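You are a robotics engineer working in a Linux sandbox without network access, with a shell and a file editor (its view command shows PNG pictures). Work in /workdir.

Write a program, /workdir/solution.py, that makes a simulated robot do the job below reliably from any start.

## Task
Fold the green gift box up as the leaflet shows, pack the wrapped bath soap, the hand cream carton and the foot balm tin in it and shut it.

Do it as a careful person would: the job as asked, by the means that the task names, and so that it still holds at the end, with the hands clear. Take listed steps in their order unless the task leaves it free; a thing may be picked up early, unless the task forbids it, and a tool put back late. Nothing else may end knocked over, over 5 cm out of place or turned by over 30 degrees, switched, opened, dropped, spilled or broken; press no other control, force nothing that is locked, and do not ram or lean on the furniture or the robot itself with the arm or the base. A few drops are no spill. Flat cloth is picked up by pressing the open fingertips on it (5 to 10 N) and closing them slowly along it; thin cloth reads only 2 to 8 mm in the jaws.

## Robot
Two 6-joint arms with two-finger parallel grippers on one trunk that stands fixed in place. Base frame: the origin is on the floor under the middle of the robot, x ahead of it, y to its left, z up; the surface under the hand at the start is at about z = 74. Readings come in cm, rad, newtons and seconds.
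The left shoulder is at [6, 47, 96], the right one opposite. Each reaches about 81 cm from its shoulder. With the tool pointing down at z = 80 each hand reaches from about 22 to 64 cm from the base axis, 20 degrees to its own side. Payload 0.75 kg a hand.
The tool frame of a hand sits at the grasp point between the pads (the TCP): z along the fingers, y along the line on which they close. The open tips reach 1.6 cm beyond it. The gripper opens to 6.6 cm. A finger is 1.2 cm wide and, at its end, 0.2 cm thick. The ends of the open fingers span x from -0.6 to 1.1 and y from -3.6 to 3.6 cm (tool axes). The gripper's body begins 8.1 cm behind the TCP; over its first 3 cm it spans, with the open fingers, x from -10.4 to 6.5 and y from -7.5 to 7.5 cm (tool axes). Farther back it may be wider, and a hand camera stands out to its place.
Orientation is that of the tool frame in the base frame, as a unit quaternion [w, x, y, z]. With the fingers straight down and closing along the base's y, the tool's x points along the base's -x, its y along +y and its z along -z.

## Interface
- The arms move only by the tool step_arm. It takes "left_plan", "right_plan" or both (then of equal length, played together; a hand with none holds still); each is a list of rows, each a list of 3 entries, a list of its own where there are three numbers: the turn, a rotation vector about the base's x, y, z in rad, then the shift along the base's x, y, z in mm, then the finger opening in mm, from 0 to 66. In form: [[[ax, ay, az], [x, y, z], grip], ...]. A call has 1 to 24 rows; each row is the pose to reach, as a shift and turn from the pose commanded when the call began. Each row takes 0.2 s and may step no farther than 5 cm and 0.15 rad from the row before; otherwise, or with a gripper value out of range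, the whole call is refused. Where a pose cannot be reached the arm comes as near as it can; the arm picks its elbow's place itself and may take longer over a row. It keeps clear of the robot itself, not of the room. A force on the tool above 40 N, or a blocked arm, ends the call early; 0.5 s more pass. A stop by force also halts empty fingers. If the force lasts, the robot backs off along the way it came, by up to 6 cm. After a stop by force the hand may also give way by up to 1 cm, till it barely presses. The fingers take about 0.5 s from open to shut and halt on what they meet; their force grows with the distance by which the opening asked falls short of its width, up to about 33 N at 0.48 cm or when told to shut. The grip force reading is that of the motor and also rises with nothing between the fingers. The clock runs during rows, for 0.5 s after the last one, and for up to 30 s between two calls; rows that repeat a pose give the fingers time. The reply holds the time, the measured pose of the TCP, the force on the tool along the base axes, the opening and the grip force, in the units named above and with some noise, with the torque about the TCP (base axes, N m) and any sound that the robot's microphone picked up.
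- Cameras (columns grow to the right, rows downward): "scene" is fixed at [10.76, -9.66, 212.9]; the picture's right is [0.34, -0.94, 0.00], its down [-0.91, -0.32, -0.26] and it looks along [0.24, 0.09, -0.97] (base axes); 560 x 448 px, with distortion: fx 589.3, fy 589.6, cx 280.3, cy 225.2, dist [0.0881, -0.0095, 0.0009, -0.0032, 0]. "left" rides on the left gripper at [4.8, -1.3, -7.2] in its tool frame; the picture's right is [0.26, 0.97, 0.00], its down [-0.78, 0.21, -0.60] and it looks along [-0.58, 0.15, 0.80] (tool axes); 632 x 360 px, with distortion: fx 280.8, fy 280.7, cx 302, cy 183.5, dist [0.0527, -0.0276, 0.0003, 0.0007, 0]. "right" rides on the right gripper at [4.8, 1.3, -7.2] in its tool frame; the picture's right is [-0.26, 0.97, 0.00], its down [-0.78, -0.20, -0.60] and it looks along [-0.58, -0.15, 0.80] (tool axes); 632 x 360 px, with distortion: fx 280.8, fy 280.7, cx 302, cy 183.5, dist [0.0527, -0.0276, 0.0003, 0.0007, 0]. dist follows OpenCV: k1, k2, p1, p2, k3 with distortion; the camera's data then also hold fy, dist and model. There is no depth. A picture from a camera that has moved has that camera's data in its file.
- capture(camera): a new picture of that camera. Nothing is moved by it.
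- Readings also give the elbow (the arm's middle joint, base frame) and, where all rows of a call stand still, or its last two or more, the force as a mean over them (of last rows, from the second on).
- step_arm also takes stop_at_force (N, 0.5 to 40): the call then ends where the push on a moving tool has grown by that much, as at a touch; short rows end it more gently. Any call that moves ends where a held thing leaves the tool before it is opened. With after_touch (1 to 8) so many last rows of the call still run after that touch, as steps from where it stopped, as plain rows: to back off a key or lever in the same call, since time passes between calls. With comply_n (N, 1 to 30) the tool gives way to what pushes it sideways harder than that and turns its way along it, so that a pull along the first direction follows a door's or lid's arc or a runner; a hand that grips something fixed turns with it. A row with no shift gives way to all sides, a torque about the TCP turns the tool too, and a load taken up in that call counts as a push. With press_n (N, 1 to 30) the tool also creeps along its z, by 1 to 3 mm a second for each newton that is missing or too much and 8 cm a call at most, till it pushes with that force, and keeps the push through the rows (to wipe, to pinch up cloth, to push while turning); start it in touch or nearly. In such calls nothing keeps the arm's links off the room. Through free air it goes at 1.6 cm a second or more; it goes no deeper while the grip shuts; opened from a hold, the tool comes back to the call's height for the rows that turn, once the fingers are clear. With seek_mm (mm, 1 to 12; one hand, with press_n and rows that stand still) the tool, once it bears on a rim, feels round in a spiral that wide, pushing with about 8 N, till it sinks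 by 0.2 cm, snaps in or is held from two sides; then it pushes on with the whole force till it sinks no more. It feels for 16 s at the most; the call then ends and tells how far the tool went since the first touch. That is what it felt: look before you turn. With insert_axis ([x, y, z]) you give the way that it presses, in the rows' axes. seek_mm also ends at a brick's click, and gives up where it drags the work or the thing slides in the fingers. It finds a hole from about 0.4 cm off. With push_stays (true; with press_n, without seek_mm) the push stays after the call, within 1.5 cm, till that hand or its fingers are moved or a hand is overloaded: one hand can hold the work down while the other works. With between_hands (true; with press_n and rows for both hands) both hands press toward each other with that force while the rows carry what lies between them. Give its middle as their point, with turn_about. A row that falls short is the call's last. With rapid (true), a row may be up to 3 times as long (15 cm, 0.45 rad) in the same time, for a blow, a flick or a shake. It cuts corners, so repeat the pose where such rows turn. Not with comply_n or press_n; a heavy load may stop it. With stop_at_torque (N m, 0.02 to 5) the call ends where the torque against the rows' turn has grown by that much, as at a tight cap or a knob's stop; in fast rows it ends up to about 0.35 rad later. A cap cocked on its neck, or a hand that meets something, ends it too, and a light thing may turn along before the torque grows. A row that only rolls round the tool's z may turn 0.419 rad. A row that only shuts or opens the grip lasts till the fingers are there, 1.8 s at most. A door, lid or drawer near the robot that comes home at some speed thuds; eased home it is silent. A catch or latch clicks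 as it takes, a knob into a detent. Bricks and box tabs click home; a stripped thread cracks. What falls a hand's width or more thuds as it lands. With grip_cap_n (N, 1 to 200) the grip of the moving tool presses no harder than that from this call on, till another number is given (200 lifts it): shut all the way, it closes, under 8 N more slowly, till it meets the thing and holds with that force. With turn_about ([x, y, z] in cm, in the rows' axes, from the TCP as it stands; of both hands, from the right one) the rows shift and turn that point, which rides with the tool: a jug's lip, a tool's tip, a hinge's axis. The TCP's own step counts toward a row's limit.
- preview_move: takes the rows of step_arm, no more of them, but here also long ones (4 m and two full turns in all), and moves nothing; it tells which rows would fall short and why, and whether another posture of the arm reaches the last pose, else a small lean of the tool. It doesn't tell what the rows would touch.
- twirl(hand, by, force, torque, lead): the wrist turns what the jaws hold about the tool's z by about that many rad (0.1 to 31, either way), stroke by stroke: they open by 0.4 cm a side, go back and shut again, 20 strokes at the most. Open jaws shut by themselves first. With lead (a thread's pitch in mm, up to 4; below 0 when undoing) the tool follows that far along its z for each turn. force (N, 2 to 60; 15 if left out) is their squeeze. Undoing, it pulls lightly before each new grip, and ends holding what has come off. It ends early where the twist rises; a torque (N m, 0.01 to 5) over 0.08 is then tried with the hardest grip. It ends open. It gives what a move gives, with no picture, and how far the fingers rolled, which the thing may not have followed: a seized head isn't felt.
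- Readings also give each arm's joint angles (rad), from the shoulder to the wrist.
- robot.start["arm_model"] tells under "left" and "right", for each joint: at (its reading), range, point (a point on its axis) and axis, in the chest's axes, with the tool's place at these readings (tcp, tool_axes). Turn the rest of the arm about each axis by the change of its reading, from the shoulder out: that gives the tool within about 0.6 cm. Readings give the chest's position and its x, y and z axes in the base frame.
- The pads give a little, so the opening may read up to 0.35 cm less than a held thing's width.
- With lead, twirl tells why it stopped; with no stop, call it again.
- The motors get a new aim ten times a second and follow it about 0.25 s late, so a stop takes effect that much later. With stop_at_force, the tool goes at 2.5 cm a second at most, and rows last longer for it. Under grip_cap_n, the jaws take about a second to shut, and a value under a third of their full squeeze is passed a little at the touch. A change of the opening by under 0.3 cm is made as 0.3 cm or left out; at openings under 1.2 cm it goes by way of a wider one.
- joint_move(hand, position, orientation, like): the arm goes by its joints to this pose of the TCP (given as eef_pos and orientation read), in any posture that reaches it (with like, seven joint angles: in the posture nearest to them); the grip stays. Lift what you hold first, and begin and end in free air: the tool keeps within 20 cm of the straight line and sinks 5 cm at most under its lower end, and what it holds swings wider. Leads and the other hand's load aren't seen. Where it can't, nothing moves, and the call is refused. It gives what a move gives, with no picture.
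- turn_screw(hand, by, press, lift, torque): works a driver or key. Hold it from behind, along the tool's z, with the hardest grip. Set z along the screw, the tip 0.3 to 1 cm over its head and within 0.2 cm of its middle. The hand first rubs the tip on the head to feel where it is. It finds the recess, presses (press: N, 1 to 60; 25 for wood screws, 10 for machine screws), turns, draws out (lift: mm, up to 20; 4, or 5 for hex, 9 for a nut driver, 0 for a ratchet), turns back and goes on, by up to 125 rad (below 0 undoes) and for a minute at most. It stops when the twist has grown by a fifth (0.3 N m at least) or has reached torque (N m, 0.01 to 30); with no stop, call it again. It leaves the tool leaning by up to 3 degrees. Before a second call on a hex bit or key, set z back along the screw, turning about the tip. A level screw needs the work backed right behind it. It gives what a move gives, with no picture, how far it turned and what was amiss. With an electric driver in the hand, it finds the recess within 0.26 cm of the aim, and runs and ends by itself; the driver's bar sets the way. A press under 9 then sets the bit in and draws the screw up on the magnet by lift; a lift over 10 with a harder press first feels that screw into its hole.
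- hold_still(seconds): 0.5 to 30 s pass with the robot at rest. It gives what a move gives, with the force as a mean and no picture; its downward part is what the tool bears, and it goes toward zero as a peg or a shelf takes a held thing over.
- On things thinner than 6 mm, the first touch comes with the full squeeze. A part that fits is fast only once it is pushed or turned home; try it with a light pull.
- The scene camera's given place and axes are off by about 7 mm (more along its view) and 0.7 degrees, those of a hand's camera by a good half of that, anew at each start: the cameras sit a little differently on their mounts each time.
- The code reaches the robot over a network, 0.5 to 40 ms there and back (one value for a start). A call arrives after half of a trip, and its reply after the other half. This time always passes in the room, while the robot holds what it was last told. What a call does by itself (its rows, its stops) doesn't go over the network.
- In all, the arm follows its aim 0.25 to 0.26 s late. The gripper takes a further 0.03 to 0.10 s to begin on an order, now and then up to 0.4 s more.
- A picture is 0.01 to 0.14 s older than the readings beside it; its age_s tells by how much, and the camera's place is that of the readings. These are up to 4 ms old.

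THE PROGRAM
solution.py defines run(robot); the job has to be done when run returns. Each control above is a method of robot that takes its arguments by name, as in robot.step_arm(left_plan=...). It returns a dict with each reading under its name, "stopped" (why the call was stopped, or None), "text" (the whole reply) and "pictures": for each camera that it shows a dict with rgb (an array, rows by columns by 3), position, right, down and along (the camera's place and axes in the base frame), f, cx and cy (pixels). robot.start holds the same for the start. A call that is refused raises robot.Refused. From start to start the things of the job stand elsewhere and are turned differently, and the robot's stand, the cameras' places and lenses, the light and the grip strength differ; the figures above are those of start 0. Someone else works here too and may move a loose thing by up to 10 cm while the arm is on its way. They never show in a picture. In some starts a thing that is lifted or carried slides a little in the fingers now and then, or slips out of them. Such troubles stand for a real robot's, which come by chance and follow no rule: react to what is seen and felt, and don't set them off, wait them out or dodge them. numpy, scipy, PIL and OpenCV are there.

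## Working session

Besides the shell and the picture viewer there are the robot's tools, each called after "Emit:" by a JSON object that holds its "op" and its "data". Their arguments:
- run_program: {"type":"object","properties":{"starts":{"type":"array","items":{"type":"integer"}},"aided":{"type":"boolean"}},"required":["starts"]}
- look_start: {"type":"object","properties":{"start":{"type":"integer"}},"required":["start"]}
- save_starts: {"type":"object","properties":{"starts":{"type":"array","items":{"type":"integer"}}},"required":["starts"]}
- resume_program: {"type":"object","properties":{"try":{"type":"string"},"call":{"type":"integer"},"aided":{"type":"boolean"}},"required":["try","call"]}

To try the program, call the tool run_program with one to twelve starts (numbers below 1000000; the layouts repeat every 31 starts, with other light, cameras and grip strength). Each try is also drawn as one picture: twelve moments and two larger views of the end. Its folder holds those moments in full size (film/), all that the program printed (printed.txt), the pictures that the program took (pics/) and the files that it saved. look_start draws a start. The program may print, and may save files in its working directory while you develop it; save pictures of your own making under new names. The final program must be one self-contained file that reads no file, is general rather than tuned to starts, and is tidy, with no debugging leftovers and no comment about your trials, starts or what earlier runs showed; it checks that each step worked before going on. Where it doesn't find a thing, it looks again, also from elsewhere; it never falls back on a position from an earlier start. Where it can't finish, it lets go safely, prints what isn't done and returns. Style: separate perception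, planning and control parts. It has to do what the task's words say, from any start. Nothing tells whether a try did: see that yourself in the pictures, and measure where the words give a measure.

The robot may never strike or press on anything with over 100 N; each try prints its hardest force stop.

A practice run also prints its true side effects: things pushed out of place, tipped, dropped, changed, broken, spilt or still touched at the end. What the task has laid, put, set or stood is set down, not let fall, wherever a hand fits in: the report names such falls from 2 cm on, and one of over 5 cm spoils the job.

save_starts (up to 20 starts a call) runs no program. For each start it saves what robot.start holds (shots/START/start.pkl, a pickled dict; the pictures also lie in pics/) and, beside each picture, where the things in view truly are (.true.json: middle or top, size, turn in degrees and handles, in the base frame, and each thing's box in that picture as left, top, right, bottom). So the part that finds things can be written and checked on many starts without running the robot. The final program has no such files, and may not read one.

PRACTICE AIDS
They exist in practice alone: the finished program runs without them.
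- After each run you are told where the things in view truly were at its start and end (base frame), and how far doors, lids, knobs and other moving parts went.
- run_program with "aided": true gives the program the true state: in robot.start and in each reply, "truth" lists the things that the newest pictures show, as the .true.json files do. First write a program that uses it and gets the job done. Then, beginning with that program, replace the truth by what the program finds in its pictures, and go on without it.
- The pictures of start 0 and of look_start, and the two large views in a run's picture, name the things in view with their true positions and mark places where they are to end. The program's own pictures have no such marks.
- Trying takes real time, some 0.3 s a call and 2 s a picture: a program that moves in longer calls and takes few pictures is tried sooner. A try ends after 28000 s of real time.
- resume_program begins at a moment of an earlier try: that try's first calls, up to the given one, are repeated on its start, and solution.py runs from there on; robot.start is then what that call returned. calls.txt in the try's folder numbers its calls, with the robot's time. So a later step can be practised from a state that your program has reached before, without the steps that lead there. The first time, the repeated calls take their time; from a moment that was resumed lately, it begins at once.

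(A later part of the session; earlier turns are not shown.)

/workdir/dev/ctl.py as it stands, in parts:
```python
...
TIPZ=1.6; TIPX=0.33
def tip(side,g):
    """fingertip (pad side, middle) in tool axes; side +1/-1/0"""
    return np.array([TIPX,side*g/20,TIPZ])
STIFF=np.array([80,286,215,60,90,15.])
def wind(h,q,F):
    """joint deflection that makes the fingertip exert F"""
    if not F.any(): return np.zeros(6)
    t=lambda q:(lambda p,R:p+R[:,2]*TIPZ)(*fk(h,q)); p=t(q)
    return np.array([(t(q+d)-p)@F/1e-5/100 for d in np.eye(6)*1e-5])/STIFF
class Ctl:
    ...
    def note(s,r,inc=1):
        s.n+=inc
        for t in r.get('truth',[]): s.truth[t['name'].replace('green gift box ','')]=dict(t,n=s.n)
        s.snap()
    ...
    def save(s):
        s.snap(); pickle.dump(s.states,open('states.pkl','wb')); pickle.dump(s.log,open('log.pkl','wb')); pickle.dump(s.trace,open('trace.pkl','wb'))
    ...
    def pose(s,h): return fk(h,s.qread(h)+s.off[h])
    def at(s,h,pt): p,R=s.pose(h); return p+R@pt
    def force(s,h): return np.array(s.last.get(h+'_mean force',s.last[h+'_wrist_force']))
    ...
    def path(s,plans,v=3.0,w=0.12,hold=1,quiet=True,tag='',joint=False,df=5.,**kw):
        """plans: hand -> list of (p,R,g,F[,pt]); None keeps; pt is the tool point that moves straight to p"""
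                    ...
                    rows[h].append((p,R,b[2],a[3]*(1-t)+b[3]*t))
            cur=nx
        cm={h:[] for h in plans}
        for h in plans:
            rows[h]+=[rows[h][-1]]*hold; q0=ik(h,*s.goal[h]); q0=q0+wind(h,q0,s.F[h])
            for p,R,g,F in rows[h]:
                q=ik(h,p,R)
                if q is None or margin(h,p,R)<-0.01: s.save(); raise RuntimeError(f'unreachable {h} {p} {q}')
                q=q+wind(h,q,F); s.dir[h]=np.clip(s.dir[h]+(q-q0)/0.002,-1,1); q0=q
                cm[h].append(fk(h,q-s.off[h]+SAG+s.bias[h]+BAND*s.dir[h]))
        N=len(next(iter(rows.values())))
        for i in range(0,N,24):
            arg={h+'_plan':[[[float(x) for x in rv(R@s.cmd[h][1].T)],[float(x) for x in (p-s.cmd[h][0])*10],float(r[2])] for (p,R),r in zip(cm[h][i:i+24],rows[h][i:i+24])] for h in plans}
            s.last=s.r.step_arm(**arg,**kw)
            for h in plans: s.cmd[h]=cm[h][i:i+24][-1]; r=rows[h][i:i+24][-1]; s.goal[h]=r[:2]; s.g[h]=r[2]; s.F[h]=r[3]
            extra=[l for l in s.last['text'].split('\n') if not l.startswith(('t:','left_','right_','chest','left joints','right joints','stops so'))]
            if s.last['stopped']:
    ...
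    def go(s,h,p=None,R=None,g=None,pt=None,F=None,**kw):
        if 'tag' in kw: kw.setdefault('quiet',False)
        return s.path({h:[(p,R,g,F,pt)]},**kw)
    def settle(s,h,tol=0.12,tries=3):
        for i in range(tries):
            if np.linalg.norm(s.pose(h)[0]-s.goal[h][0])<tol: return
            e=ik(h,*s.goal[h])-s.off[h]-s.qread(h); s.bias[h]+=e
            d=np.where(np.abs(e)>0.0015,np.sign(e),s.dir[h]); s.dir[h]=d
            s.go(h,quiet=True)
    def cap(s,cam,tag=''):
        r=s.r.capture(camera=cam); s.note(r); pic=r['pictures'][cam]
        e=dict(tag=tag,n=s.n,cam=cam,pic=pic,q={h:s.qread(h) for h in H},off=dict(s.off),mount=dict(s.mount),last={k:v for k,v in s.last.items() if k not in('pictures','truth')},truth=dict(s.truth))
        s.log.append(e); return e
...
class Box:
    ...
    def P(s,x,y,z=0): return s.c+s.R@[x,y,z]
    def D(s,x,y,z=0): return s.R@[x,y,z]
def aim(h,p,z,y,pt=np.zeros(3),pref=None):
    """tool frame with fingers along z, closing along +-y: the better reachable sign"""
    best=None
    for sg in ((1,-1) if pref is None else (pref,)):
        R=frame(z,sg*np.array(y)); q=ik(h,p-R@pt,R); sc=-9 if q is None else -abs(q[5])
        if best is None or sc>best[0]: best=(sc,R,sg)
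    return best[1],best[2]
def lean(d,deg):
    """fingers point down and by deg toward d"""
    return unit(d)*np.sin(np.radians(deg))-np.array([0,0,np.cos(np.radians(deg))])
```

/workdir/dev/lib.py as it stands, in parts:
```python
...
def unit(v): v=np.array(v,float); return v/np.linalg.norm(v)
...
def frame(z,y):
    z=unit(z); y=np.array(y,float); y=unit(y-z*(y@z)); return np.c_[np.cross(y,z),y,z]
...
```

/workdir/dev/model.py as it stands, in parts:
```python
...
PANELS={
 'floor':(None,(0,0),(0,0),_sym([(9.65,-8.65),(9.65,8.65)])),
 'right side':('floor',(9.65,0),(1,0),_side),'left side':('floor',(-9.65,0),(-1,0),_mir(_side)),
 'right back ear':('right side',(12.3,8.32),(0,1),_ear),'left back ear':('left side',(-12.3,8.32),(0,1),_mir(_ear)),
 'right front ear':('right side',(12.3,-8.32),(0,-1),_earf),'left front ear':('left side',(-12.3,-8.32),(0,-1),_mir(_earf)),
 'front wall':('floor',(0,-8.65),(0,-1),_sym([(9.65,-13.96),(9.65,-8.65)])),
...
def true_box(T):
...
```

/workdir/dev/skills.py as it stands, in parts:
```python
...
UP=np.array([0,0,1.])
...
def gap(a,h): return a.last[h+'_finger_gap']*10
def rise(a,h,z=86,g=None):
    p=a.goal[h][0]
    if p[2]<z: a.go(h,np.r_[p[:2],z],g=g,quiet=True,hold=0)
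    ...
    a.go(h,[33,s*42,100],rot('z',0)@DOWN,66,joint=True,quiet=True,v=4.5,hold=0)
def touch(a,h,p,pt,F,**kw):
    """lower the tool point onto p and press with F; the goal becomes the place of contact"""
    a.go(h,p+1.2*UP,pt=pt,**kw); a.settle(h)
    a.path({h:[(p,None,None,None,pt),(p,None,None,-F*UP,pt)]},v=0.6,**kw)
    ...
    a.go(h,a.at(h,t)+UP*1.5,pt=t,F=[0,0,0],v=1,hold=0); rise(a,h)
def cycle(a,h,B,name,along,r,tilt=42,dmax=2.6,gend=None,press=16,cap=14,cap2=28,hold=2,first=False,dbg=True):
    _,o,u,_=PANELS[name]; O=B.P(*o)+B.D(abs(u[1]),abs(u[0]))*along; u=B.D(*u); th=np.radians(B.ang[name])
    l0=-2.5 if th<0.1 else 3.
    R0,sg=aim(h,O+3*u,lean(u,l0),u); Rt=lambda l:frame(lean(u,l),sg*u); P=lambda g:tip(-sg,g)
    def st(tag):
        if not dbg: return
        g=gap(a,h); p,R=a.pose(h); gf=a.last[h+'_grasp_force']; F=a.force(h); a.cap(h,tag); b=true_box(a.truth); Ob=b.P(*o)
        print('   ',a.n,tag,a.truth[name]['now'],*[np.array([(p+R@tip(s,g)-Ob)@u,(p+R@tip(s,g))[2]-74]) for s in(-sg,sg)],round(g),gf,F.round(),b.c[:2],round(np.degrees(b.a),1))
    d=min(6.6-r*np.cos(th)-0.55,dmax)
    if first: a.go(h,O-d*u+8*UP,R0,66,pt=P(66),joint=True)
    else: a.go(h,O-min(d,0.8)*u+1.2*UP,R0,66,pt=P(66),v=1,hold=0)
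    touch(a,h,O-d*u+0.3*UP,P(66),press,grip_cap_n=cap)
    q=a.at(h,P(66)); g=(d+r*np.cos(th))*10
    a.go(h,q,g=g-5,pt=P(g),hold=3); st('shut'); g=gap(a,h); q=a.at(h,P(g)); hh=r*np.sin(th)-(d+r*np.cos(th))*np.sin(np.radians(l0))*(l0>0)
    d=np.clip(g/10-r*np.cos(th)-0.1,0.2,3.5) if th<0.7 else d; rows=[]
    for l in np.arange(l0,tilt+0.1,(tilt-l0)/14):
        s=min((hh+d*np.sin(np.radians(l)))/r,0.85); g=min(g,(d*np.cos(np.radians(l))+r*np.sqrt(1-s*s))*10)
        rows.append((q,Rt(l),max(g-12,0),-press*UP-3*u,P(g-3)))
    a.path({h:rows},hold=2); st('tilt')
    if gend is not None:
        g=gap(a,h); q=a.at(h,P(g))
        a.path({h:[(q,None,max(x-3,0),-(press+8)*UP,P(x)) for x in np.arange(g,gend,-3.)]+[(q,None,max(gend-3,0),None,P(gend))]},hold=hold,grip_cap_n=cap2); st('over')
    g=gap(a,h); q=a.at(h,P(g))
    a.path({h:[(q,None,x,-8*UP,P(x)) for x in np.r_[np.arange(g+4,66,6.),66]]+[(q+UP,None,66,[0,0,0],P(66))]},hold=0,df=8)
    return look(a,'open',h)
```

Emit:
{"op": "resume_program", "data": {"try": "024_start26", "call": 36, "aided": true}}

```text
start 26: the program ran to its end; ended at 178 s after 83 calls; force stops 1, the hardest at 40 N; side effects: none; picture: runs/026_start26/film.png
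truly, at the start (base frame, cm): green gift box middle [43.5, 16.5, 74.1], turned 0.0 degrees; wrapped bath soap middle [48.9, -17.0, 75.1], turned -152.0 degrees; green gift box inside top [43.5, 16.7, 74.3], turned 0.0 degrees; hand cream carton middle [35.0, -32.4, 75.1], turned 73.0 degrees; foot balm tin middle [38.2, -21.6, 75.1], turned 2.0 degrees; green gift box left front ear middle [31.2, 5.3, 74.1], turned to -0.0 degrees (shut 90.0, open 0.0); green gift box left side middle [31.2, 16.6, 74.1], turned to 0.0 degrees (shut 90.0, open 0.0); green gift box front wall middle [43.5, 5.2, 74.1], turned to -0.0 degrees (shut 90.0, open 0.0); green gift box wall top middle [43.4, 2.2, 74.1], turned to -0.0 degrees (shut 90.0, open 0.0); green gift box inner wall middle [43.4, -0.8, 74.1], turned to -0.0 degrees (shut 90.0, open 0.0); green gift box left back ear middle [31.3, 27.9, 74.1], turned to 0.0 degrees (shut 90.0, open 0.0); green gift box back wall middle [43.6, 27.8, 74.1], turned to -0.0 degrees (shut 90.0, open 0.0); green gift box right front ear middle [55.8, 5.1, 74.1], turned to -0.0 degrees (shut 90.0, open 0.0); green gift box right side middle [55.9, 16.4, 74.1], turned to 0.0 degrees (shut 90.0, open 0.0); green gift box right back ear middle [55.9, 27.7, 74.1], turned to 0.0 degrees (shut 90.0, open 0.0); green gift box left lid wing middle [32.5, 39.1, 74.1], turned to 0.0 degrees (shut 90.0, open 0.0)
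truly, at the end (base frame, cm): green gift box middle [36.3, 18.0, 74.2], turned 2.0 degrees; wrapped bath soap middle [48.9, -17.0, 75.1], turned -152.0 degrees; green gift box inside top [36.3, 18.1, 74.3], turned 2.0 degrees; hand cream carton middle [35.0, -32.4, 75.1], turned 73.0 degrees; foot balm tin middle [38.2, -21.6, 75.1], turned 2.0 degrees; green gift box left side middle [24.0, 17.6, 74.2], turned to 0.2 degrees (shut 90.0, open 0.0); green gift box left back ear middle [23.7, 28.8, 74.2], turned to 0.2 degrees (shut 90.0, open 0.0); green gift box left front ear middle [24.3, 6.4, 74.2], turned to 0.3 degrees (shut 90.0, open 0.0); green gift box back wall middle [36.0, 29.3, 74.2], turned to -0.0 degrees (shut 90.0, open 0.0); green gift box front wall middle [36.6, 6.6, 74.2], turned to 0.2 degrees (shut 90.0, open 0.0); green gift box wall top middle [36.7, 3.7, 74.2], turned to -0.0 degrees (shut 90.0, open 0.0); green gift box inner wall middle [36.8, 0.7, 74.2], turned to -0.0 degrees (shut 90.0, open 0.0); green gift box left lid wing middle [24.4, 40.1, 74.2], turned to 0.0 degrees (shut 90.0, open 0.0); green gift box right side middle [48.3, 18.3, 75.4], turned to 29.1 degrees (shut 90.0, open 0.0); green gift box lid middle [35.6, 40.1, 74.1], turned to 0.0 degrees (shut 90.0, open 0.0); green gift box right front ear middle [48.6, 7.1, 75.4], turned to 0.0 degrees (shut 90.0, open 0.0)
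truly, parts that move: green gift box left front ear turns from 90 (shut) to 0 (open) degrees: -0 at the start, -0 to 0.3 on the way, 0.3 at the end; green gift box left side turns from 90 (shut) to 0 (open) degrees: 0 at the start, 0 to 0.2 on the way, 0.2 at the end; green gift box front wall turns from 90 (shut) to 0 (open) degrees: -0 at the start, -0 to 0.3 on the way, 0.2 at the end; green gift box wall top turns from 90 (shut) to 0 (open) degrees: -0 at the start, -0 to -0 on the way, -0 at the end; green gift box inner wall turns from 90 (shut) to 0 (open) degrees: -0 at the start, -0 to -0 on the way, -0 at the end; green gift box left back ear turns from 90 (shut) to 0 (open) degrees: 0 at the start, 0 to 0.2 on the way, 0.2 at the end; green gift box back wall turns from 90 (shut) to 0 (open) degrees: -0 at the start, -0 to 0.2 on the way, -0 at the end; green gift box right front ear turns from 90 (shut) to 0 (open) degrees: -0 at the start, -0 to -0 on the way, 0 at the end
    42 shut 0.6 [-0.64  0.59] [5.23 0.36] 59 7.6 [ 8. -5.  9.] [40.2 17.5] 0.2
    44 tilt 0.1 [-0.16  0.55] [3.19 3.44] 44 0.0 [ 1.  1. 12.] [39.4 17.6] 0.6
  #46 open:  | box [38.9 17.7] 0.7 74.1 0
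    52 shut 0.5 [-0.54  0.61] [5.17 0.37] 57 4.5 [ 6. -2.  7.] [38.9 17.8] 0.9
    54 tilt 44.5 [-0.23  0.64] [3.46 3.87] 49 13.3 [-3.  4. 19.] [38.2 17.8] 1.3
    56 over 46.1 [-0.29  0.69] [3.27 4.  ] 49 24.0 [ 7. -0. 29.] [38.2 17.7] 1.5
  #58 open: rs=23 | box [37.8 17.9] 1.1 74.1 0
    65 shut 23.2 [-1.03  0.59] [4.65 0.88] 57 3.3 [ 5. -3.  9.] [37.9 17.9] 1.2
    67 tilt 51.5 [-0.33  0.63] [3.68 2.9 ] 46 6.4 [ 6. -2.  8.] [37.2 17.9] 1.4
    70 over 54.3 [-0.18  0.76] [3.57 3.05] 44 20.1 [11. -3. 24.] [36.8 17.9] 1.9
#71  l d[0. 0. 0.] r[0. 0. 0.] F[-0. -1.  1.] g4.86/1.4 ['stopped in row 2 (left hand): the force on the tool passed its limit at 40 N (the readings']
  #72 open: rs=47 | box [36.7 17.9] 1.8 74.2 0
  #75 right side: rs=29 | box [36.3 18. ] 1.7 74.2 0
#81  l d[-0.06 -0.01  0.84] r[-0.1  0.1 -0. ] F[ 0. -1.  2.] g6.55/0.0 ['left hand out of reach, approached as far as the arm can: row 2 (row 2: the arm would meet']
    83 shut 0.2 [-0.47  2.16] [5.07 1.9 ] 55 0.1 [-1.  0. -3.] [36.3 18. ] 1.7
    85 tilt 0.2 [-1.23  2.93] [2.05 5.67] 43 0.1 [-3.  2.  1.] [36.3 18. ] 1.7
  #87 open: rs=29 | box [36.3 18. ] 1.7 74.2 0
#93  l d[-0.06  0.2   0.81] r[ 0.3  0.5 -0.1] F[-0. -0.  1.] g6.48/0.0 ['left hand out of reach, approached as far as the arm can: row 2 (row 2: the arm would meet']
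    95 shut 0.2 [-0.39  1.84] [5.18 1.64] 56 0.1 [ 1. -2. -3.] [36.3 18. ] 1.7
    97 tilt 0.2 [-0.81  2.38] [2.43 5.16] 43 0.0 [-4.  2.  1.] [36.3 18. ] 1.7
    99 over 0.2 [-0.82  2.16] [0.38 3.19] 16 0.0 [-4.  2.  2.] [36.3 18. ] 1.7
  #101 open: rs=29 | box [36.3 18. ] 1.7 74.2 0
#107  l d[-0.14  0.05  0.87] r[-0.  -0.1 -0. ] F[ 1. -0.  2.] g6.59/0.0 ['left hand out of reach, approached as far as the arm can: row 2 (row 2: the arm would meet']
    109 shut 0.2 [-0.12  1.95] [5.39 1.7 ] 55 0.1 [ 0. -1. -3.] [36.3 18. ] 1.7
    111 tilt 0.2 [-0.35  2.25] [3.35 4.24] 42 0.2 [-3.  2.  1.] [36.3 18. ] 1.7
    114 over 0.2 [-0.01  1.79] [0.24 1.93] 3 0.0 [-3.  2.  2.] [36.3 18. ] 1.7
  #116 open: rs=29 | box [36.3 18. ] 1.7 74.2 0
  #119 left side: rs=29 | box [36.3 18. ] 1.7 74.2 0
```

```bash
cd /workdir; cut -c1-170 runs/021_start22/printed.txt | tail -42
```

```text
132 shut 88.6 [9.38 0.83] [9.6  0.83] 2.2 14.2 [-0. -0.  3.] [0.13, 0.14, 0.07] [32.7, 12.2] -3.0
135 15 100.0 [9.32 0.22] [9.59 0.3 ] 2.8 13.0 [1. 0. 8.] [0.09, 0.24, -0.05] [33.0, 12.0] -3.0
137 back 86.6 [9.38 1.  ] [9.63 1.  ] 2.5 11.4 [-3.  3.  1.] [0.0, -0.01, 0.01] [32.5, 12.2] -3.0
139 open 61.9 [6.27 1.  ] [12.84  0.99] 65.7 0.1 [ 1. -1. -0.] [0.09, -0.01, 0.0] [32.4, 12.3] -3.0
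141 up 61.9 [6.27 7.93] [12.84  7.94] 65.7 0.0 [-0. -0. -2.] [-0.07, -0.01, 0.03] [32.4, 12.3] -3.0
145 shut 88.7 [9.38 0.69] [9.6  0.69] 2.2 14.2 [-2.  1.  2.] [0.02, 0.03, 0.01] [32.6, 12.3] -3.0
148 28 114.5 [9.26 0.28] [9.48 0.4 ] 2.5 15.4 [ 1. -1.  7.] [0.34, 0.17, 0.11] [33.1, 11.9] -3.0
150 back 87.0 [9.32 0.97] [9.54 0.98] 2.2 14.7 [-3.  3.  2.] [0.04, 0.04, 0.06] [32.5, 12.2] -3.0
152 open 63.2 [6.19 0.97] [12.76  0.93] 65.7 0.1 [-0.  0.  0.] [0.01, -0.03, 0.04] [32.4, 12.3] -3.0
154 up 63.2 [6.24 7.99] [12.81  7.97] 65.7 0.0 [-0. -0. -2.] [-0.04, -0.02, -0.03] [32.4, 12.3] -3.0
158 shut 88.3 [9.37 0.78] [9.59 0.78] 2.2 11.4 [-1.  1.  2.] [-0.03, 0.05, 0.06] [32.6, 12.3] -3.0
161 28 112.8 [9.39 0.27] [9.6 0.4] 2.5 12.1 [ 2. -1.  7.] [0.45, 0.42, 0.06] [33.0, 11.9] -2.0
163 held 113.3 [9.33 0.27] [9.55 0.4 ] 2.5 12.1 [ 2. -1.  7.] [0.45, 0.42, 0.06] [33.0, 11.9] -3.0
165 back 87.5 [9.38 0.92] [9.6  0.92] 2.2 11.6 [-3.  3.  1.] [0.01, -0.01, 0.04] [32.6, 12.2] -2.0
167 open 65.2 [6.24 0.93] [12.81  0.92] 65.7 0.1 [-0.  0.  0.] [-0.01, -0.06, -0.02] [32.5, 12.3] -2.0
169 up 65.2 [6.27 7.95] [12.84  7.94] 65.7 0.1 [ 1. -0. -3.] [-0.01, -0.03, 0.02] [32.5, 12.3] -2.0
173 shut 88.8 [9.41 0.77] [9.63 0.77] 2.2 14.0 [-1. -0.  2.] [0.03, 0.11, -0.01] [32.8, 12.2] -2.0
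176 42 127.4 [9.29 0.3 ] [9.48 0.47] 2.5 15.3 [-2.  0. 16.] [0.68, 0.47, 0.43] [33.3, 11.8] -1.0
178 back 88.1 [9.38 0.98] [9.6  0.98] 2.2 14.7 [-4.  3.  1.] [-0.06, 0.02, 0.01] [32.7, 12.3] -1.0
180 open 69.4 [6.28 0.97] [12.87  0.98] 66.0 0.1 [-0. -0.  0.] [0.05, 0.03, -0.02] [32.6, 12.3] -1.0
182 up 69.4 [6.2  7.92] [12.8   7.91] 66.0 0.0 [ 0.  1. -4.] [-0.03, -0.03, 0.06] [32.6, 12.3] -1.0
186 shut 89.0 [9.41 0.8 ] [9.63 0.8 ] 2.2 18.7 [-0. -0.  2.] [-0.01, 0.12, 0.02] [32.8, 12.3] -1.0
189 42 126.5 [9.29 0.31] [9.48 0.48] 2.5 14.4 [-2.  1. 17.] [0.35, 0.73, 0.13] [33.4, 11.8] 0.0
191 held 127.1 [9.29 0.31] [9.48 0.48] 2.5 14.4 [-2.  1. 17.] [0.35, 0.73, 0.13] [33.4, 11.8] 0.0
193 back 88.1 [9.37 0.95] [9.59 0.95] 2.2 12.4 [-4.  3.  0.] [-0.05, -0.01, 0.04] [32.8, 12.3] 0.0
195 open 75.2 [6.22 0.95] [12.76  0.92] 65.4 0.1 [-1.  1.  0.] [0.05, -0.02, 0.03] [32.7, 12.3] 0.0
197 up 75.2 [6.27 7.93] [12.81  7.92] 65.4 0.0 [ 1. -2. -2.] [0.03, 0.05, 0.04] [32.7, 12.3] 0.0
```

```bash
cd /workdir; cat > solution.py <<'E'
import sys; sys.path.insert(0,'/workdir/dev')
from skills import *
def run(robot):
  a=Ctl(robot,('024',36)); h='left'
  try:
    B=true_box(a.truth); t=tip(0,0)
    for nm,p in [('card',B.P(0,3,0.55)),('table',B.P(-2,41,0.3))]:
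        a.go(h,p+8*UP,DOWN,0,pt=t,joint=True); touch(a,h,p,t,20); q=a.at(h,t)
        for ax in [np.array([1.,0,0]),np.array([0,1.,0])]:
          o=[]
          for k in (2.5,-2.5,2.5,-2.5):
            a.go(h,q+ax*k,pt=t,v=0.5,hold=2); o.append(f"{a.force(h).round(0)} e{(a.at(h,t)-q-ax*k)@ax:.1f}")
          print(nm,*o)
        a.go(h,q,pt=t,v=0.5); a.go(h,g=40,hold=3); print('open',a.last[h+'_grasp_force'],gap(a,h),a.force(h))
        for c in (4,6,8,10,13,16,20):
            a.go(h,g=10,grip_cap_n=c,hold=3); print(' cap',c,a.last[h+'_grasp_force'],gap(a,h),a.force(h).round(),end=';')
            if gap(a,h)<15: break
        print()
        a.go(h,q+3*UP,pt=t,F=[0,0,0],grip_cap_n=200)
  finally: a.save()
E
```

```text
(no output)
```

Emit:
{"op": "resume_program", "data": {"try": "024_start26", "call": 36}}

```text
start 26: the program ran to its end; ended at 126 s after 34 calls; force stops 6, the hardest at 52 N; side effects: none; picture: runs/027_start26/film.png
truly, at the start (base frame, cm): green gift box middle [43.5, 16.5, 74.1], turned 0.0 degrees; wrapped bath soap middle [48.9, -17.0, 75.1], turned -152.0 degrees; green gift box inside top [43.5, 16.7, 74.3], turned 0.0 degrees; hand cream carton middle [35.0, -32.4, 75.1], turned 73.0 degrees; foot balm tin middle [38.2, -21.6, 75.1], turned 2.0 degrees; green gift box left front ear middle [31.2, 5.3, 74.1], turned to -0.0 degrees (shut 90.0, open 0.0); green gift box left side middle [31.2, 16.6, 74.1], turned to 0.0 degrees (shut 90.0, open 0.0); green gift box front wall middle [43.5, 5.2, 74.1], turned to -0.0 degrees (shut 90.0, open 0.0); green gift box wall top middle [43.4, 2.2, 74.1], turned to -0.0 degrees (shut 90.0, open 0.0); green gift box inner wall middle [43.4, -0.8, 74.1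], turned to -0.0 degrees (shut 90.0, open 0.0); green gift box left back ear middle [31.3, 27.9, 74.1], turned to 0.0 degrees (shut 90.0, open 0.0); green gift box back wall middle [43.6, 27.8, 74.1], turned to -0.0 degrees (shut 90.0, open 0.0); green gift box right front ear middle [55.8, 5.1, 74.1], turned to -0.0 degrees (shut 90.0, open 0.0); green gift box right side middle [55.9, 16.4, 74.1], turned to 0.0 degrees (shut 90.0, open 0.0); green gift box right back ear middle [55.9, 27.7, 74.1], turned to 0.0 degrees (shut 90.0, open 0.0); green gift box left lid wing middle [32.5, 39.1, 74.1], turned to 0.0 degrees (shut 90.0, open 0.0)
truly, at the end (base frame, cm): green gift box middle [44.8, 13.2, 74.2], turned 2.0 degrees; wrapped bath soap middle [48.9, -17.0, 75.1], turned -152.0 degrees; green gift box inside top [44.8, 13.4, 74.3], turned 2.0 degrees; hand cream carton middle [35.0, -32.4, 75.1], turned 73.0 degrees; foot balm tin middle [38.2, -21.6, 75.1], turned 2.0 degrees; green gift box lid flap middle [43.7, 45.7, 74.1], turned to 0.0 degrees (shut 90.0, open 0.0); green gift box left lid wing middle [32.7, 35.3, 74.2], turned to 0.0 degrees (shut 90.0, open 0.0); green gift box lid middle [44.0, 35.4, 74.1], turned to -0.0 degrees (shut 90.0, open 0.0); green gift box right lid wing middle [55.3, 36.1, 74.2], turned to 0.0 degrees (shut 90.0, open 0.0); green gift box back wall middle [44.4, 24.6, 74.1], turned to 0.0 degrees (shut 90.0, open 0.0); green gift box left back ear middle [32.1, 24.1, 74.2], turned to 0.3 degrees (shut 90.0, open 0.0); green gift box right back ear middle [56.7, 24.9, 74.2], turned to 0.3 degrees (shut 90.0, open 0.0)
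truly, parts that move: green gift box left front ear turns from 90 (shut) to 0 (open) degrees: -0 at the start, -0 to 0.1 on the way, 0.1 at the end; green gift box left side turns from 90 (shut) to 0 (open) degrees: 0 at the start, 0 to 0.2 on the way, 0.2 at the end; green gift box front wall turns from 90 (shut) to 0 (open) degrees: -0 at the start, -0 to 0.2 on the way, -0 at the end; green gift box wall top turns from 90 (shut) to 0 (open) degrees: -0 at the start, -0 to -0 on the way, 0 at the end; green gift box inner wall turns from 90 (shut) to 0 (open) degrees: -0 at the start, -0 to -0 on the way, 0 at the end; green gift box left back ear turns from 90 (shut) to 0 (open) degrees: 0 at the start, 0 to 0.3 on the way, 0.3 at the end; green gift box back wall turns from 90 (shut) to 0 (open) degrees: -0 at the start, -0 to 0.1 on the way, 0 at the end; green gift box right front ear turns from 90 (shut) to 0 (open) degrees: -0 at the start, -0 to -0 on the way, -0 at the end
#41  l d[0. 0. 0.] r[0. 0. 0.] F[ 2. -2. -0.] g0.0/0.1 ['stopped in row 5 (left hand): the force on the tool passed its limit at 40 N (the readings']
card [ 2. -2. -0.] e-2.2 [ 4. -3. -2.] e0.0 [-6.  2.  6.] e-0.5 [ 4. -3. -2.] e0.0
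card [-5.  1.  4.] e-0.3 [-4.  5.  6.] e0.5 [ 4. -3. -2.] e-0.2 [-4.  5.  4.] e0.4
open 0.1 40.0 [ 3.33 -2.88 -1.83]
 cap 4 0.1 8.6 [ 2. -2. -1.];
#59  l d[0. 0. 0.] r[0. 0. 0.] F[-1. -1.  4.] g0.0/0.1 ['stopped in row 6 (left hand): the force on the tool passed its limit at 44 N (the readings']
#61  l d[0. 0. 0.] r[0. 0. 0.] F[ 0. -1.  7.] g0.0/0.0 ['stopped in row 7 (left hand): the force on the tool passed its limit at 44 N (the readings']
table [-1. -1.  4.] e-2.4 [ 3.  1. -2.] e0.0 [ 0. -1.  7.] e-4.9 [0. 1. 9.] e0.1
#63  l d[0. 0. 0.] r[0. 0. 0.] F[ 0. -0.  6.] g0.0/0.0 ['stopped in row 8 (left hand): the force on the tool passed its limit at 42 N (the readings']
#65  l d[0. 0. 0.] r[0. 0. 0.] F[ 1. -1.  6.] g0.0/0.1 ['stopped in row 10 (left hand): the force on the tool passed its limit at 40 N (the reading']
table [ 0. -0.  6.] e-2.2 [-21.  10.  21.] e2.4 [ 1. -1.  6.] e-2.5 [-20.   9.  21.] e2.4
#68  l d[0. 0. 0.] r[0. 0. 0.] F[-22.  -9.  26.] g3.42/0.1 ['stopped in row 1 (left hand): the force on the tool passed its limit at 52 N (the readings']
open 0.1 34.2 [-22.42  -9.21  25.66]
 cap 4 0.1 10.1 [-3. -3.  6.];
```

```bash
cd /workdir; cat > solution.py <<'E'
import sys; sys.path.insert(0,'/workdir/dev')
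from skills import *
def run(robot):
  a=Ctl(robot,('024',36)); h='left'
  try:
    B=true_box(a.truth); t=tip(0,0)
    for nm,p,N,L in [('card',B.P(0,3,0.6),0,3),('card',B.P(0,3,0.6),12,3),('card',B.P(0,3,0.6),22,4),('table',B.P(-2,41,0.33),10,4)]:
        a.go(h,p+8*UP,DOWN,0,pt=t,joint=True); touch(a,h,p+(N==0)*UP,t,N); q=a.at(h,t); print(nm,N,a.force(h),q-p)
        ax=unit(np.cross(UP,q-SH[h])); rd=np.cross(ax,UP); o=[]
        for k in (L,-L,L,-L,0):
            a.go(h,q+ax*k,pt=t,v=0.7,hold=2); F=a.force(h); o.append(f"t{F@ax:.1f} r{F@rd:.1f} z{F[2]:.1f} e{(a.at(h,t)-q-ax*k)@ax:.1f}|")
        print(*o)
        if N:
          a.go(h,g=30,hold=3); print('open',a.last[h+'_grasp_force'],gap(a,h),a.force(h))
          for c in (4,6,8,10,13,16,20):
            a.go(h,g=5,grip_cap_n=c,hold=3); print(' cap',c,a.last[h+'_grasp_force'],gap(a,h),a.force(h).round(),end=';')
            if gap(a,h)<15: break
          print()
        a.go(h,q+3*UP,pt=t,F=[0,0,0],grip_cap_n=200)
  finally: a.save()
E
```

```text
(no output)
```

Emit:
{"op": "resume_program", "data": {"try": "024_start26", "call": 36}}

```text
start 26: the program ran to its end; ended at 169 s after 53 calls; force stops 0; side effects: none; picture: runs/028_start26/film.png
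truly, at the start (base frame, cm): green gift box middle [43.5, 16.5, 74.1], turned 0.0 degrees; wrapped bath soap middle [48.9, -17.0, 75.1], turned -152.0 degrees; green gift box inside top [43.5, 16.7, 74.3], turned 0.0 degrees; hand cream carton middle [35.0, -32.4, 75.1], turned 73.0 degrees; foot balm tin middle [38.2, -21.6, 75.1], turned 2.0 degrees; green gift box left front ear middle [31.2, 5.3, 74.1], turned to -0.0 degrees (shut 90.0, open 0.0); green gift box left side middle [31.2, 16.6, 74.1], turned to 0.0 degrees (shut 90.0, open 0.0); green gift box front wall middle [43.5, 5.2, 74.1], turned to -0.0 degrees (shut 90.0, open 0.0); green gift box wall top middle [43.4, 2.2, 74.1], turned to -0.0 degrees (shut 90.0, open 0.0); green gift box inner wall middle [43.4, -0.8, 74.1], turned to -0.0 degrees (shut 90.0, open 0.0); green gift box left back ear middle [31.3, 27.9, 74.1], turned to 0.0 degrees (shut 90.0, open 0.0); green gift box back wall middle [43.6, 27.8, 74.1], turned to -0.0 degrees (shut 90.0, open 0.0); green gift box right front ear middle [55.8, 5.1, 74.1], turned to -0.0 degrees (shut 90.0, open 0.0); green gift box right side middle [55.9, 16.4, 74.1], turned to 0.0 degrees (shut 90.0, open 0.0); green gift box right back ear middle [55.9, 27.7, 74.1], turned to 0.0 degrees (shut 90.0, open 0.0); green gift box left lid wing middle [32.5, 39.1, 74.1], turned to 0.0 degrees (shut 90.0, open 0.0)
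truly, at the end (base frame, cm): green gift box middle [38.8, 17.1, 74.1], turned -1.0 degrees; wrapped bath soap middle [48.9, -17.0, 75.1], turned -152.0 degrees; green gift box inside top [38.9, 17.2, 74.3], turned -1.0 degrees; hand cream carton middle [35.0, -32.4, 75.1], turned 73.0 degrees; foot balm tin middle [38.2, -21.6, 75.1], turned 2.0 degrees; green gift box lid flap middle [39.6, 49.5, 74.2], turned to 0.0 degrees (shut 90.0, open 0.0); green gift box lid middle [39.4, 39.2, 74.1], turned to -0.0 degrees (shut 90.0, open 0.0); green gift box left lid wing middle [28.1, 39.8, 74.2], turned to 0.1 degrees (shut 90.0, open 0.0); green gift box right lid wing middle [50.6, 39.3, 74.2], turned to 0.2 degrees (shut 90.0, open 0.0); green gift box back wall middle [39.1, 28.4, 74.1], turned to -0.0 degrees (shut 90.0, open 0.0); green gift box left back ear middle [26.8, 28.6, 74.2], turned to 0.3 degrees (shut 90.0, open 0.0); green gift box right back ear middle [51.4, 28.0, 74.2], turned to 0.4 degrees (shut 90.0, open 0.0); green gift box left side middle [26.5, 17.4, 74.2], turned to 0.5 degrees (shut 90.0, open 0.0); green gift box right side middle [51.2, 16.8, 74.2], turned to 0.4 degrees (shut 90.0, open 0.0)
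truly, parts that move: green gift box left front ear turns from 90 (shut) to 0 (open) degrees: -0 at the start, -0 to 0.4 on the way, 0.3 at the end; green gift box left side turns from 90 (shut) to 0 (open) degrees: 0 at the start, 0 to 0.5 on the way, 0.5 at the end; green gift box front wall turns from 90 (shut) to 0 (open) degrees: -0 at the start, -0 to 0.7 on the way, 0.3 at the end; green gift box wall top turns from 90 (shut) to 0 (open) degrees: -0 at the start, -0 to -0 on the way, 0 at the end; green gift box inner wall turns from 90 (shut) to 0 (open) degrees: -0 at the start, -0 to -0 on the way, -0 at the end; green gift box left back ear turns from 90 (shut) to 0 (open) degrees: 0 at the start, 0 to 0.4 on the way, 0.3 at the end; green gift box back wall turns from 90 (shut) to 0 (open) degrees: -0 at the start, -0 to 0.2 on the way, -0 at the end; green gift box right front ear turns from 90 (shut) to 0 (open) degrees: -0 at the start, -0 to 0.3 on the way, 0.3 at the end
card 0 [ 0.41 -0.16  1.32] [ 0.28 -0.09  1.35]
t-1.1 r-4.5 z0.9 e-0.1| t0.3 r-1.8 z0.5 e0.1| t-0.4 r-1.9 z1.0 e-0.1| t0.4 r-3.7 z0.0 e0.1| t-0.3 r4.7 z-1.8 e-0.0|
card 12 [ 0.1  0.7 13.1] [-0.09  0.11 -0.04]
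t-7.3 r-1.7 z15.0 e-2.0| t5.3 r-4.0 z12.3 e1.5| t-6.1 r-2.5 z14.3 e-1.8| t5.5 r-2.7 z12.1 e1.5| t-4.0 r3.1 z6.4 e-1.0|
open 0.0 29.5 [ 1.09 -4.08  6.18]
 cap 4 2.5 24.1 [ 1. -3.  8.]; cap 6 2.3 11.899999999999999 [ 0. -2.  6.];
card 22 [ 1.3 -0.7 20.5] [-0.08  0.07 -0.01]
t-10.1 r-1.5 z21.3 e-2.7| t9.1 r-5.4 z23.2 e2.6| t-9.6 r-4.6 z23.3 e-2.8| t9.5 r-6.0 z23.9 e2.7| t-4.8 r5.0 z10.7 e-1.4|
open 0.0 29.2 [ 0.77 -5.63 11.37]
 cap 4 2.3 27.0 [-1. -4. 12.]; cap 6 3.5 25.6 [-0. -5. 13.]; cap 8 4.1 18.0 [-1. -4. 12.]; cap 10 3.9 6.800000000000001 [-1. -2. 12.];
table 10 [1.6 0.  8.8] [-0.06 -0.13 -0.1 ]
t-12.2 r-3.7 z11.1 e-2.3| t7.5 r-3.0 z9.1 e1.1| t-6.9 r-5.2 z9.7 e-1.3| t9.6 r-5.3 z11.2 e1.5| t-0.1 r2.3 z-1.7 e-0.2|
open 0.0 29.900000000000002 [ 1.95  0.14 -1.43]
 cap 4 0.0 6.1 [ 3.  1. -2.];
```

```bash
cd /workdir; python3 - <<'E'
s=open('dev/ctl.py').read()
s=s.replace("q=q+wind(h,q,F); s.dir[h]=np.clip(s.dir[h]+(q-q0)/0.002,-1,1); q0=q","wd=wind(h,q,F); q=q+wd; s.dir[h]=np.where(np.abs(wd)>BAND*0.7,np.sign(wd),np.clip(s.dir[h]+(q-q0)/0.002,-1,1)); q0=q")
s=s.replace("STIFF=np.array([80,","STIFF=np.array([90,")
open('dev/ctl.py','w').write(s)
s=open('dev/skills.py').read()
s=s[:s.index('def cycle(')]+'''class Fold:
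    def __init__(s,a,h,B,name,along,r,dbg=True):
        s.a,s.h,s.name,s.r,s.along,s.dbg=a,h,name,r,along,dbg; s.set(B)
        _,s.sg=aim(h,s.O+3*s.u,-UP,s.u)
    def set(s,B):
        _,o,u,_=PANELS[s.name]; s.B=B; s.O=B.P(*o)+B.D(abs(u[1]),abs(u[0]))*s.along; s.u=B.D(*u); s.th=np.radians(B.ang[s.name])
    def R(s,l): return frame(lean(s.u,l),s.sg*s.u)
    def P(s,g): return tip(-s.sg,g)
    def st(s,tag):
        if not s.dbg: return
        a,h=s.a,s.h; g=gap(a,h); p,R=a.pose(h); gf=a.last[h+'_grasp_force']; F=a.force(h); a.cap(h,tag); b=true_box(a.truth); Ob=b.P(*PANELS[s.name][1])
        print('   ',a.n,tag,a.truth[s.name]['now'],*[np.array([(p+R@tip(k,g)-Ob)@s.u,(p+R@tip(k,g))[2]-74]) for k in(-s.sg,s.sg)],round(g),gf,F.round(),b.c[:2],round(np.degrees(b.a),1))
    def look(s): s.set(look(s.a,s.name,s.h))
    def come(s): s.a.go(s.h,s.O-0.7*s.u+9*UP,s.R(0),66,pt=s.P(66),joint=True)
    def lift(s,tilt=42,dmax=2.6,press=16,cap=13):
        a,h,u,r,th,P=s.a,s.h,s.u,s.r,s.th,s.P; l0=-2.5 if th<0.1 else 3.
        d=min(6.6-r*np.cos(th)-0.55,dmax)
        touch(a,h,s.O-d*u+0.3*UP,P(66),press,R=s.R(l0),g=66,grip_cap_n=200 if th<0.1 else cap)
        g=(d+r*np.cos(th))*10
        a.go(h,g=g-3,hold=2); s.st('shut'); g=gap(a,h); q=a.at(h,P(g)); hh=r*np.sin(th)-(d+r*np.cos(th))*np.sin(np.radians(l0))*(l0>0)
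        d=np.clip(g/10-r*np.cos(th)-0.1,0.2,3.5); rows=[(q,None,g-15,None,P(g-2))]*3
        for l in np.linspace(l0,tilt,15):
            k=min((hh+d*np.sin(np.radians(l)))/r,0.85); g=min(g,(d*np.cos(np.radians(l))+r*np.sqrt(1-k*k))*10)
            rows.append((q,s.R(l),max(g-15,0),-press*UP-2*u,P(g-3)))
        a.path({h:rows},hold=2,grip_cap_n=cap); s.st('tilt'); g=gap(a,h); q=a.at(h,P(g))
        a.path({h:[(q,s.R(10),None,-8*UP,P(g+4)),(q+0.7*UP,None,None,[0,0,0],P(g+4)),(None,None,66)]},hold=0,df=8); s.look()
    def grip(s,tilt=43,press=10,wait=2):
        a,h,u,r,th,P=s.a,s.h,s.u,s.r,s.th,s.P; d=0.5
        touch(a,h,s.O-d*u+0.3*UP,P(66),press,R=s.R(2),g=66,grip_cap_n=30); q=a.at(h,P(66))
        g0=(d+r*np.cos(th))*10+5
        a.path({h:[(q,None,x,None,P(x+3)) for x in np.r_[np.arange(60,g0,-6.),np.arange(g0,0,-4.),0]]},hold=2); s.st('shut')
        q=a.at(h,P(gap(a,h)))
        a.go(h,q,s.R(tilt),pt=P(3),F=-press*UP,w=0.08,hold=1)
        if wait: a.last=a.r.hold_still(seconds=wait); a.note(a.last)
        s.st('tilt'); q=a.at(h,P(3))
        a.path({h:[(q,s.R(0),None,-3*UP,P(3)),(q+0.8*UP,None,None,[0,0,0],P(3)),(None,None,40)]},hold=0); s.look()
    def over(s,end=160,tilt=35,wait=2,N=14):
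        a,h,u,r,th=s.a,s.h,s.u,s.r,s.th; R=s.R(tilt); dz=0.9; c=np.array([TIPX,-s.sg*(0.22+0.466*dz),TIPZ-dz])
        E=lambda t:s.O+(r*np.cos(t))*u+(r*np.sin(t)+0.14+a.mem.get('zb',0.3))*UP
        rise(a,h,82.5); a.go(h,E(th)+2*UP,R,0,pt=c,hold=2); a.go(h,E(th)+0.8*UP,pt=c); a.settle(h)
        a.go(h,E(th),pt=c,v=0.4,F=-4*UP); s.st('touch')
        for t0,t1 in [(th,1.75),(1.75,2.2),(2.2,np.radians(end))]:
            a.path({h:[(E(t),None,None,-N*UP-N*0.43*u*np.clip((2.6-t)/0.8,0,1),c) for t in np.arange(t0+0.05,t1,0.08)]},df=3); s.st('over')
        if wait: a.last=a.r.hold_still(seconds=wait); a.note(a.last)
        a.path({h:[(E(t),None,None,-N*UP*(t-1.6)/1.2,c) for t in np.arange(np.radians(end),1.6,-0.15)]+[(E(1.6)+2*UP,None,None,[0,0,0],c)]}); s.look()
'''
s=s.replace('''def touch(a,h,p,pt,F,**kw):
    """lower the tool point onto p and press with F; the goal becomes the place of contact"""
    a.go(h,p+1.2*UP,pt=pt,**kw)''','''def touch(a,h,p,pt,F,R=None,g=None,**kw):
    a.go(h,p+1.2*UP,R,g,pt=pt,**kw)''')
open('dev/skills.py','w').write(s)
E
cat > solution.py <<'E'
import sys; sys.path.insert(0,'/workdir/dev')
from skills import *
def run(robot):
  a=Ctl(robot,('024',36)); h='left'
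  try:
    B=true_box(a.truth)
    for name in ['left side','right side']:
        f=Fold(a,h,B,name,3,5.3); f.come()
        for i in range(4):
            if f.th<np.radians(44): f.lift()
        f.grip(); f.over(138); rise(a,h,86); B=f.B
  finally: a.save()
E
```

```text
(no output)
```

Emit:
{"op": "resume_program", "data": {"try": "024_start26", "call": 36, "aided": true}}

```text
start 26: the program crashed; ended at 156 s after 65 calls; force stops 0; side effects: none; picture: runs/029_start26/film.png
truly, at the start (base frame, cm): green gift box middle [43.5, 16.5, 74.1], turned 0.0 degrees; wrapped bath soap middle [48.9, -17.0, 75.1], turned -152.0 degrees; green gift box inside top [43.5, 16.7, 74.3], turned 0.0 degrees; hand cream carton middle [35.0, -32.4, 75.1], turned 73.0 degrees; foot balm tin middle [38.2, -21.6, 75.1], turned 2.0 degrees; green gift box left front ear middle [31.2, 5.3, 74.1], turned to -0.0 degrees (shut 90.0, open 0.0); green gift box left side middle [31.2, 16.6, 74.1], turned to 0.0 degrees (shut 90.0, open 0.0); green gift box front wall middle [43.5, 5.2, 74.1], turned to -0.0 degrees (shut 90.0, open 0.0); green gift box wall top middle [43.4, 2.2, 74.1], turned to -0.0 degrees (shut 90.0, open 0.0); green gift box inner wall middle [43.4, -0.8, 74.1], turned to -0.0 degrees (shut 90.0, open 0.0); green gift box left back ear middle [31.3, 27.9, 74.1], turned to 0.0 degrees (shut 90.0, open 0.0); green gift box back wall middle [43.6, 27.8, 74.1], turned to -0.0 degrees (shut 90.0, open 0.0); green gift box right front ear middle [55.8, 5.1, 74.1], turned to -0.0 degrees (shut 90.0, open 0.0); green gift box right side middle [55.9, 16.4, 74.1], turned to 0.0 degrees (shut 90.0, open 0.0); green gift box right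 back ear middle [55.9, 27.7, 74.1], turned to 0.0 degrees (shut 90.0, open 0.0); green gift box left lid wing middle [32.5, 39.1, 74.1], turned to 0.0 degrees (shut 90.0, open 0.0)
truly, at the end (base frame, cm): green gift box middle [49.3, 18.9, 74.1], turned 6.0 degrees; wrapped bath soap middle [48.9, -17.0, 75.1], turned -152.0 degrees; hand cream carton middle [35.0, -32.4, 75.1], turned 73.0 degrees; foot balm tin middle [38.2, -21.6, 75.1], turned 2.0 degrees; green gift box left side middle [37.9, 17.8, 76.2], turned to 49.0 degrees (shut 90.0, open 0.0); green gift box left back ear middle [36.8, 29.0, 76.2], turned to 0.1 degrees (shut 90.0, open 0.0); green gift box left front ear middle [39.0, 6.6, 76.2], turned to -0.0 degrees (shut 90.0, open 0.0); green gift box back wall middle [48.1, 30.2, 74.1], turned to -0.0 degrees (shut 90.0, open 0.0); green gift box left lid wing middle [35.8, 40.2, 74.2], turned to 0.3 degrees (shut 90.0, open 0.0); green gift box front wall middle [50.4, 7.7, 74.2], turned to 0.1 degrees (shut 90.0, open 0.0); green gift box wall top middle [50.7, 4.7, 74.2], turned to -0.1 degrees (shut 90.0, open 0.0); green gift box inner wall middle [51.0, 1.8, 74.2], turned to -0.1 degrees (shut 90.0, open 0.0); green gift box lid middle [47.1, 41.0, 74.1], turned to 0.0 degrees (shut 90.0, open 0.0); green gift box right side middle [61.5, 20.2, 74.2], turned to 0.2 degrees (shut 90.0, open 0.0); green gift box right back ear middle [60.4, 31.4, 74.2], turned to 0.2 degrees (shut 90.0, open 0.0); green gift box right front ear middle [62.6, 9.0, 74.2], turned to 0.3 degrees (shut 90.0, open 0.0)
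truly, parts that move: green gift box left front ear turns from 90 (shut) to 0 (open) degrees: -0 at the start, -0 to -0 on the way, -0 at the end; green gift box left side turns from 90 (shut) to 0 (open) degrees: 0 at the start, 0 to 125.1 on the way, 49 at the end; green gift box front wall turns from 90 (shut) to 0 (open) degrees: -0 at the start, -0 to 0.5 on the way, 0.1 at the end; green gift box wall top turns from 90 (shut) to 0 (open) degrees: -0 at the start, -0.1 to -0 on the way, -0.1 at the end; green gift box inner wall turns from 90 (shut) to 0 (open) degrees: -0 at the start, -0.1 to -0 on the way, -0.1 at the end; green gift box left back ear turns from 90 (shut) to 0 (open) degrees: 0 at the start, 0 to 0.2 on the way, 0.1 at the end; green gift box back wall turns from 90 (shut) to 0 (open) degrees: -0 at the start, -0 to 0.2 on the way, -0 at the end; green gift box right front ear turns from 90 (shut) to 0 (open) degrees: -0 at the start, -0 to 0.3 on the way, 0.3 at the end
    42 shut 0.1 [-0.62  0.48] [5.38 0.21] 60 6.1 [-0.  2. 24.] [40.1 17.4] 0.1
    44 tilt 44.5 [0.2  0.76] [3.92 4.1 ] 50 12.0 [-9.  1. 23.] [40.3 17.4] -0.1
  #46 left side: ls=15 | box [40.5 17.4] 0.3 74.2 0
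    52 shut 14.8 [-0.86  0.52] [5.33 0.83] 62 12.3 [-1.  0. 22.] [40.5 17.4] 0.3
    54 tilt 53.6 [0.25 0.8 ] [3.86 4.11] 49 12.2 [-9.  1. 24.] [40.7 17.4] 0.2
  #56 left side: ls=24 | box [40.8 17.4] 0.8 74.1 0
    61 shut 23.9 [-1.13  0.52] [4.91 0.78] 60 7.3 [-1.  2. 23.] [40.7 17.4] 0.8
    63 tilt 64.2 [0.18 0.79] [3.53 3.86] 45 12.5 [-9.  1. 26.] [40.9 17.4] 0.6
  #65 left side: ls=30 | box [40.9 17.4] 0.8 74.1 0
    69 shut 30.5 [-1.47  0.5 ] [4.71 0.78] 62 12.6 [-1.  2. 24.] [40.9 17.3] 0.7
    71 tilt 75.9 [-0.41  0.78] [2.87 3.81] 45 11.0 [-9.  0. 27.] [40.9 17.3] 0.7
  #73 left side: ls=37 | box [41.3 17.2] 1.0 74.1 0
    79 shut 91.7 [0.06 0.53] [0.28 0.54] 2 24.7 [-6.  1. 20.] [41.  17.2] 0.5
    82 tilt 125.1 [-0.04  0.71] [0.12 0.86] 2 25.7 [-1. -2. 20.] [41.  17.2] 0.4
  #84 left side: ls=70 | box [41.2 17. ] 1.2 74.2 0
    91 touch 69.5 [2.8  4.99] [2.8  4.99] 0 19.4 [-2. -0.  7.] [41.2 17. ] 1.2
    93 over 54.0 [4.12 4.34] [4.12 4.34] 0 19.7 [-6.  2.  5.] [46.  17.9] 2.6
    95 over 34.6 [5.47 3.11] [5.47 3.11] 0 19.3 [-5.  1.  4.] [48.6 18.8] 5.1
    97 over 28.8 [5.75 2.68] [5.75 2.68] 0 19.2 [-6.  2.  4.] [49.1 18.9] 5.4
  #100 left side: ls=49 | box [49.3 18.9] 5.7 74.1 0
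Traceback (most recent call last):
  File "solution.py", line 8, in run
    f=Fold(a,h,B,name,3,5.3); f.come()
                              ~~~~~~^^
  File "/workdir/dev/skills.py", line 36, in come
    def come(s): s.a.go(s.h,s.O-0.7*s.u+9*UP,s.R(0),66,pt=s.P(66),joint=True)
                 ~~~~~~^^^^^^^^^^^^^^^^^^^^^^^^^^^^^^^^^^^^^^^^^^^^^^^^^^^^^^
  File "/workdir/dev/ctl.py", line 97, in go
    return s.path({h:[(p,R,g,F,pt)]},**kw)
           ~~~~~~^^^^^^^^^^^^^^^^^^^^^^^^^
  File "/workdir/dev/ctl.py", line 62, in path
    if Q[h][1] is None: s.save(); raise RuntimeError(f'unreachable {h} {nx[h][0]}')
                                  ^^^^^^^^^^^^^^^^^^^^^^^^^^^^^^^^^^^^^^^^^^^^^^^^^
RuntimeError: unreachable left [61.22 22.77 84.6 ]
```

```bash
cd /workdir; python3 - <<'E'
s=open('dev/skills.py').read()
s=s[:s.index('    def over(')]+'''    def over(s,end=160,wait=2,depth=1.3):
        a,h,u,r,th=s.a,s.h,s.u,s.r,s.th; k=r-depth; zb=a.mem['zb'][h]; C=tip(0,0); Q=lambda g:tip(s.sg,g)
        E=lambda t,n=0:s.O+(k*np.cos(t)+n*np.sin(t))*u+(k*np.sin(t)-n*np.cos(t)+0.14+zb)*UP
        top=E(np.pi/2); x=r*np.cos(th)*0.5
        a.go(h,top+x*u,s.R(0),45,pt=C); a.settle(h)
        a.path({h:[(top+x*u,None,20,None,C),(top,None,0,None,C),(top,None,0,-3*UP,C)]},hold=3,grip_cap_n=200); s.st('shut')
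        F=lambda t:(-UP-0.25*u)*np.interp(np.degrees(t),[90,135,165],[6,15,22])*s.r/4.4*0+(-UP-0.25*u)*np.interp(np.degrees(t),[90,135,165],[6,14,19])
        e=np.radians(min(end,136))
        a.path({h:[(E(t),s.R(min(np.degrees(t)-88,47)),0,F(t),C) for t in np.linspace(1.62,e,12)]},hold=1); s.st('arc')
        ang=lambda:180-np.degrees(np.arcsin(np.clip((a.at(h,Q(gap(a,h)))[2]-74-zb-0.26)/k,0,1)))
        if end>137:
            a.go(h,None,None,12,pt=Q(3),hold=1); q=a.at(h,Q(12)); o=(q-E(e,0.14))*[1,1,0]; s.st('loose')
            a.path({h:[(E(t,0.14)+o,None,12,F(t),Q(12)) for t in np.linspace(e,np.radians(end),6)]},hold=1)
            for i in range(4):
                print('   est',ang(),a.force(h))
                if ang()>end-2 or np.linalg.norm(a.force(h))>32: break
                a.go(h,F=a.F[h]+(-UP-0.25*u)*min((end-ang())*0.5,5),hold=1)
        if wait: a.last=a.r.hold_still(seconds=wait); a.note(a.last)
        s.st('end'); g=12 if end>137 else 0; o=(a.at(h,C)-E(np.radians(end)))*[1,1,0]*0
        a.path({h:[(E(t),s.R(min(np.degrees(t)-90,47)),g,F(t)*(t-1.57)/(np.radians(end)-1.57),C) for t in np.linspace(np.radians(end),1.57,10)]+[(None,None,40)]},hold=1); s.look()
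'''
s=s.replace("        g=(d+r*np.cos(th))*10\n        a.go(h,g=g-3","        if th<0.1: a.mem.setdefault('zb',{})[h]=a.at(h,tip(s.sg,66))[2]-74\n        g=(d+r*np.cos(th))*10\n        a.go(h,g=g-3").replace("cap=13):","cap=10):")
open('dev/skills.py','w').write(s)
E
cat > solution.py <<'E'
import sys; sys.path.insert(0,'/workdir/dev')
from skills import *
def run(robot):
  a=Ctl(robot,('024',36)); h='left'
  try:
    B=true_box(a.truth)
    for name,al,r,end in [('left side',3,5.3,140),('right side',3,5.3,140),('right lid wing',0,4.4,160)]:
        f=Fold(a,h,B,name,al,r); f.come()
        for i in range(4):
            if f.th<np.radians(28): f.lift()
        f.grip(); f.over(end); rise(a,h,86); B=f.B
  finally: a.save()
E
```

```text
(no output)
```

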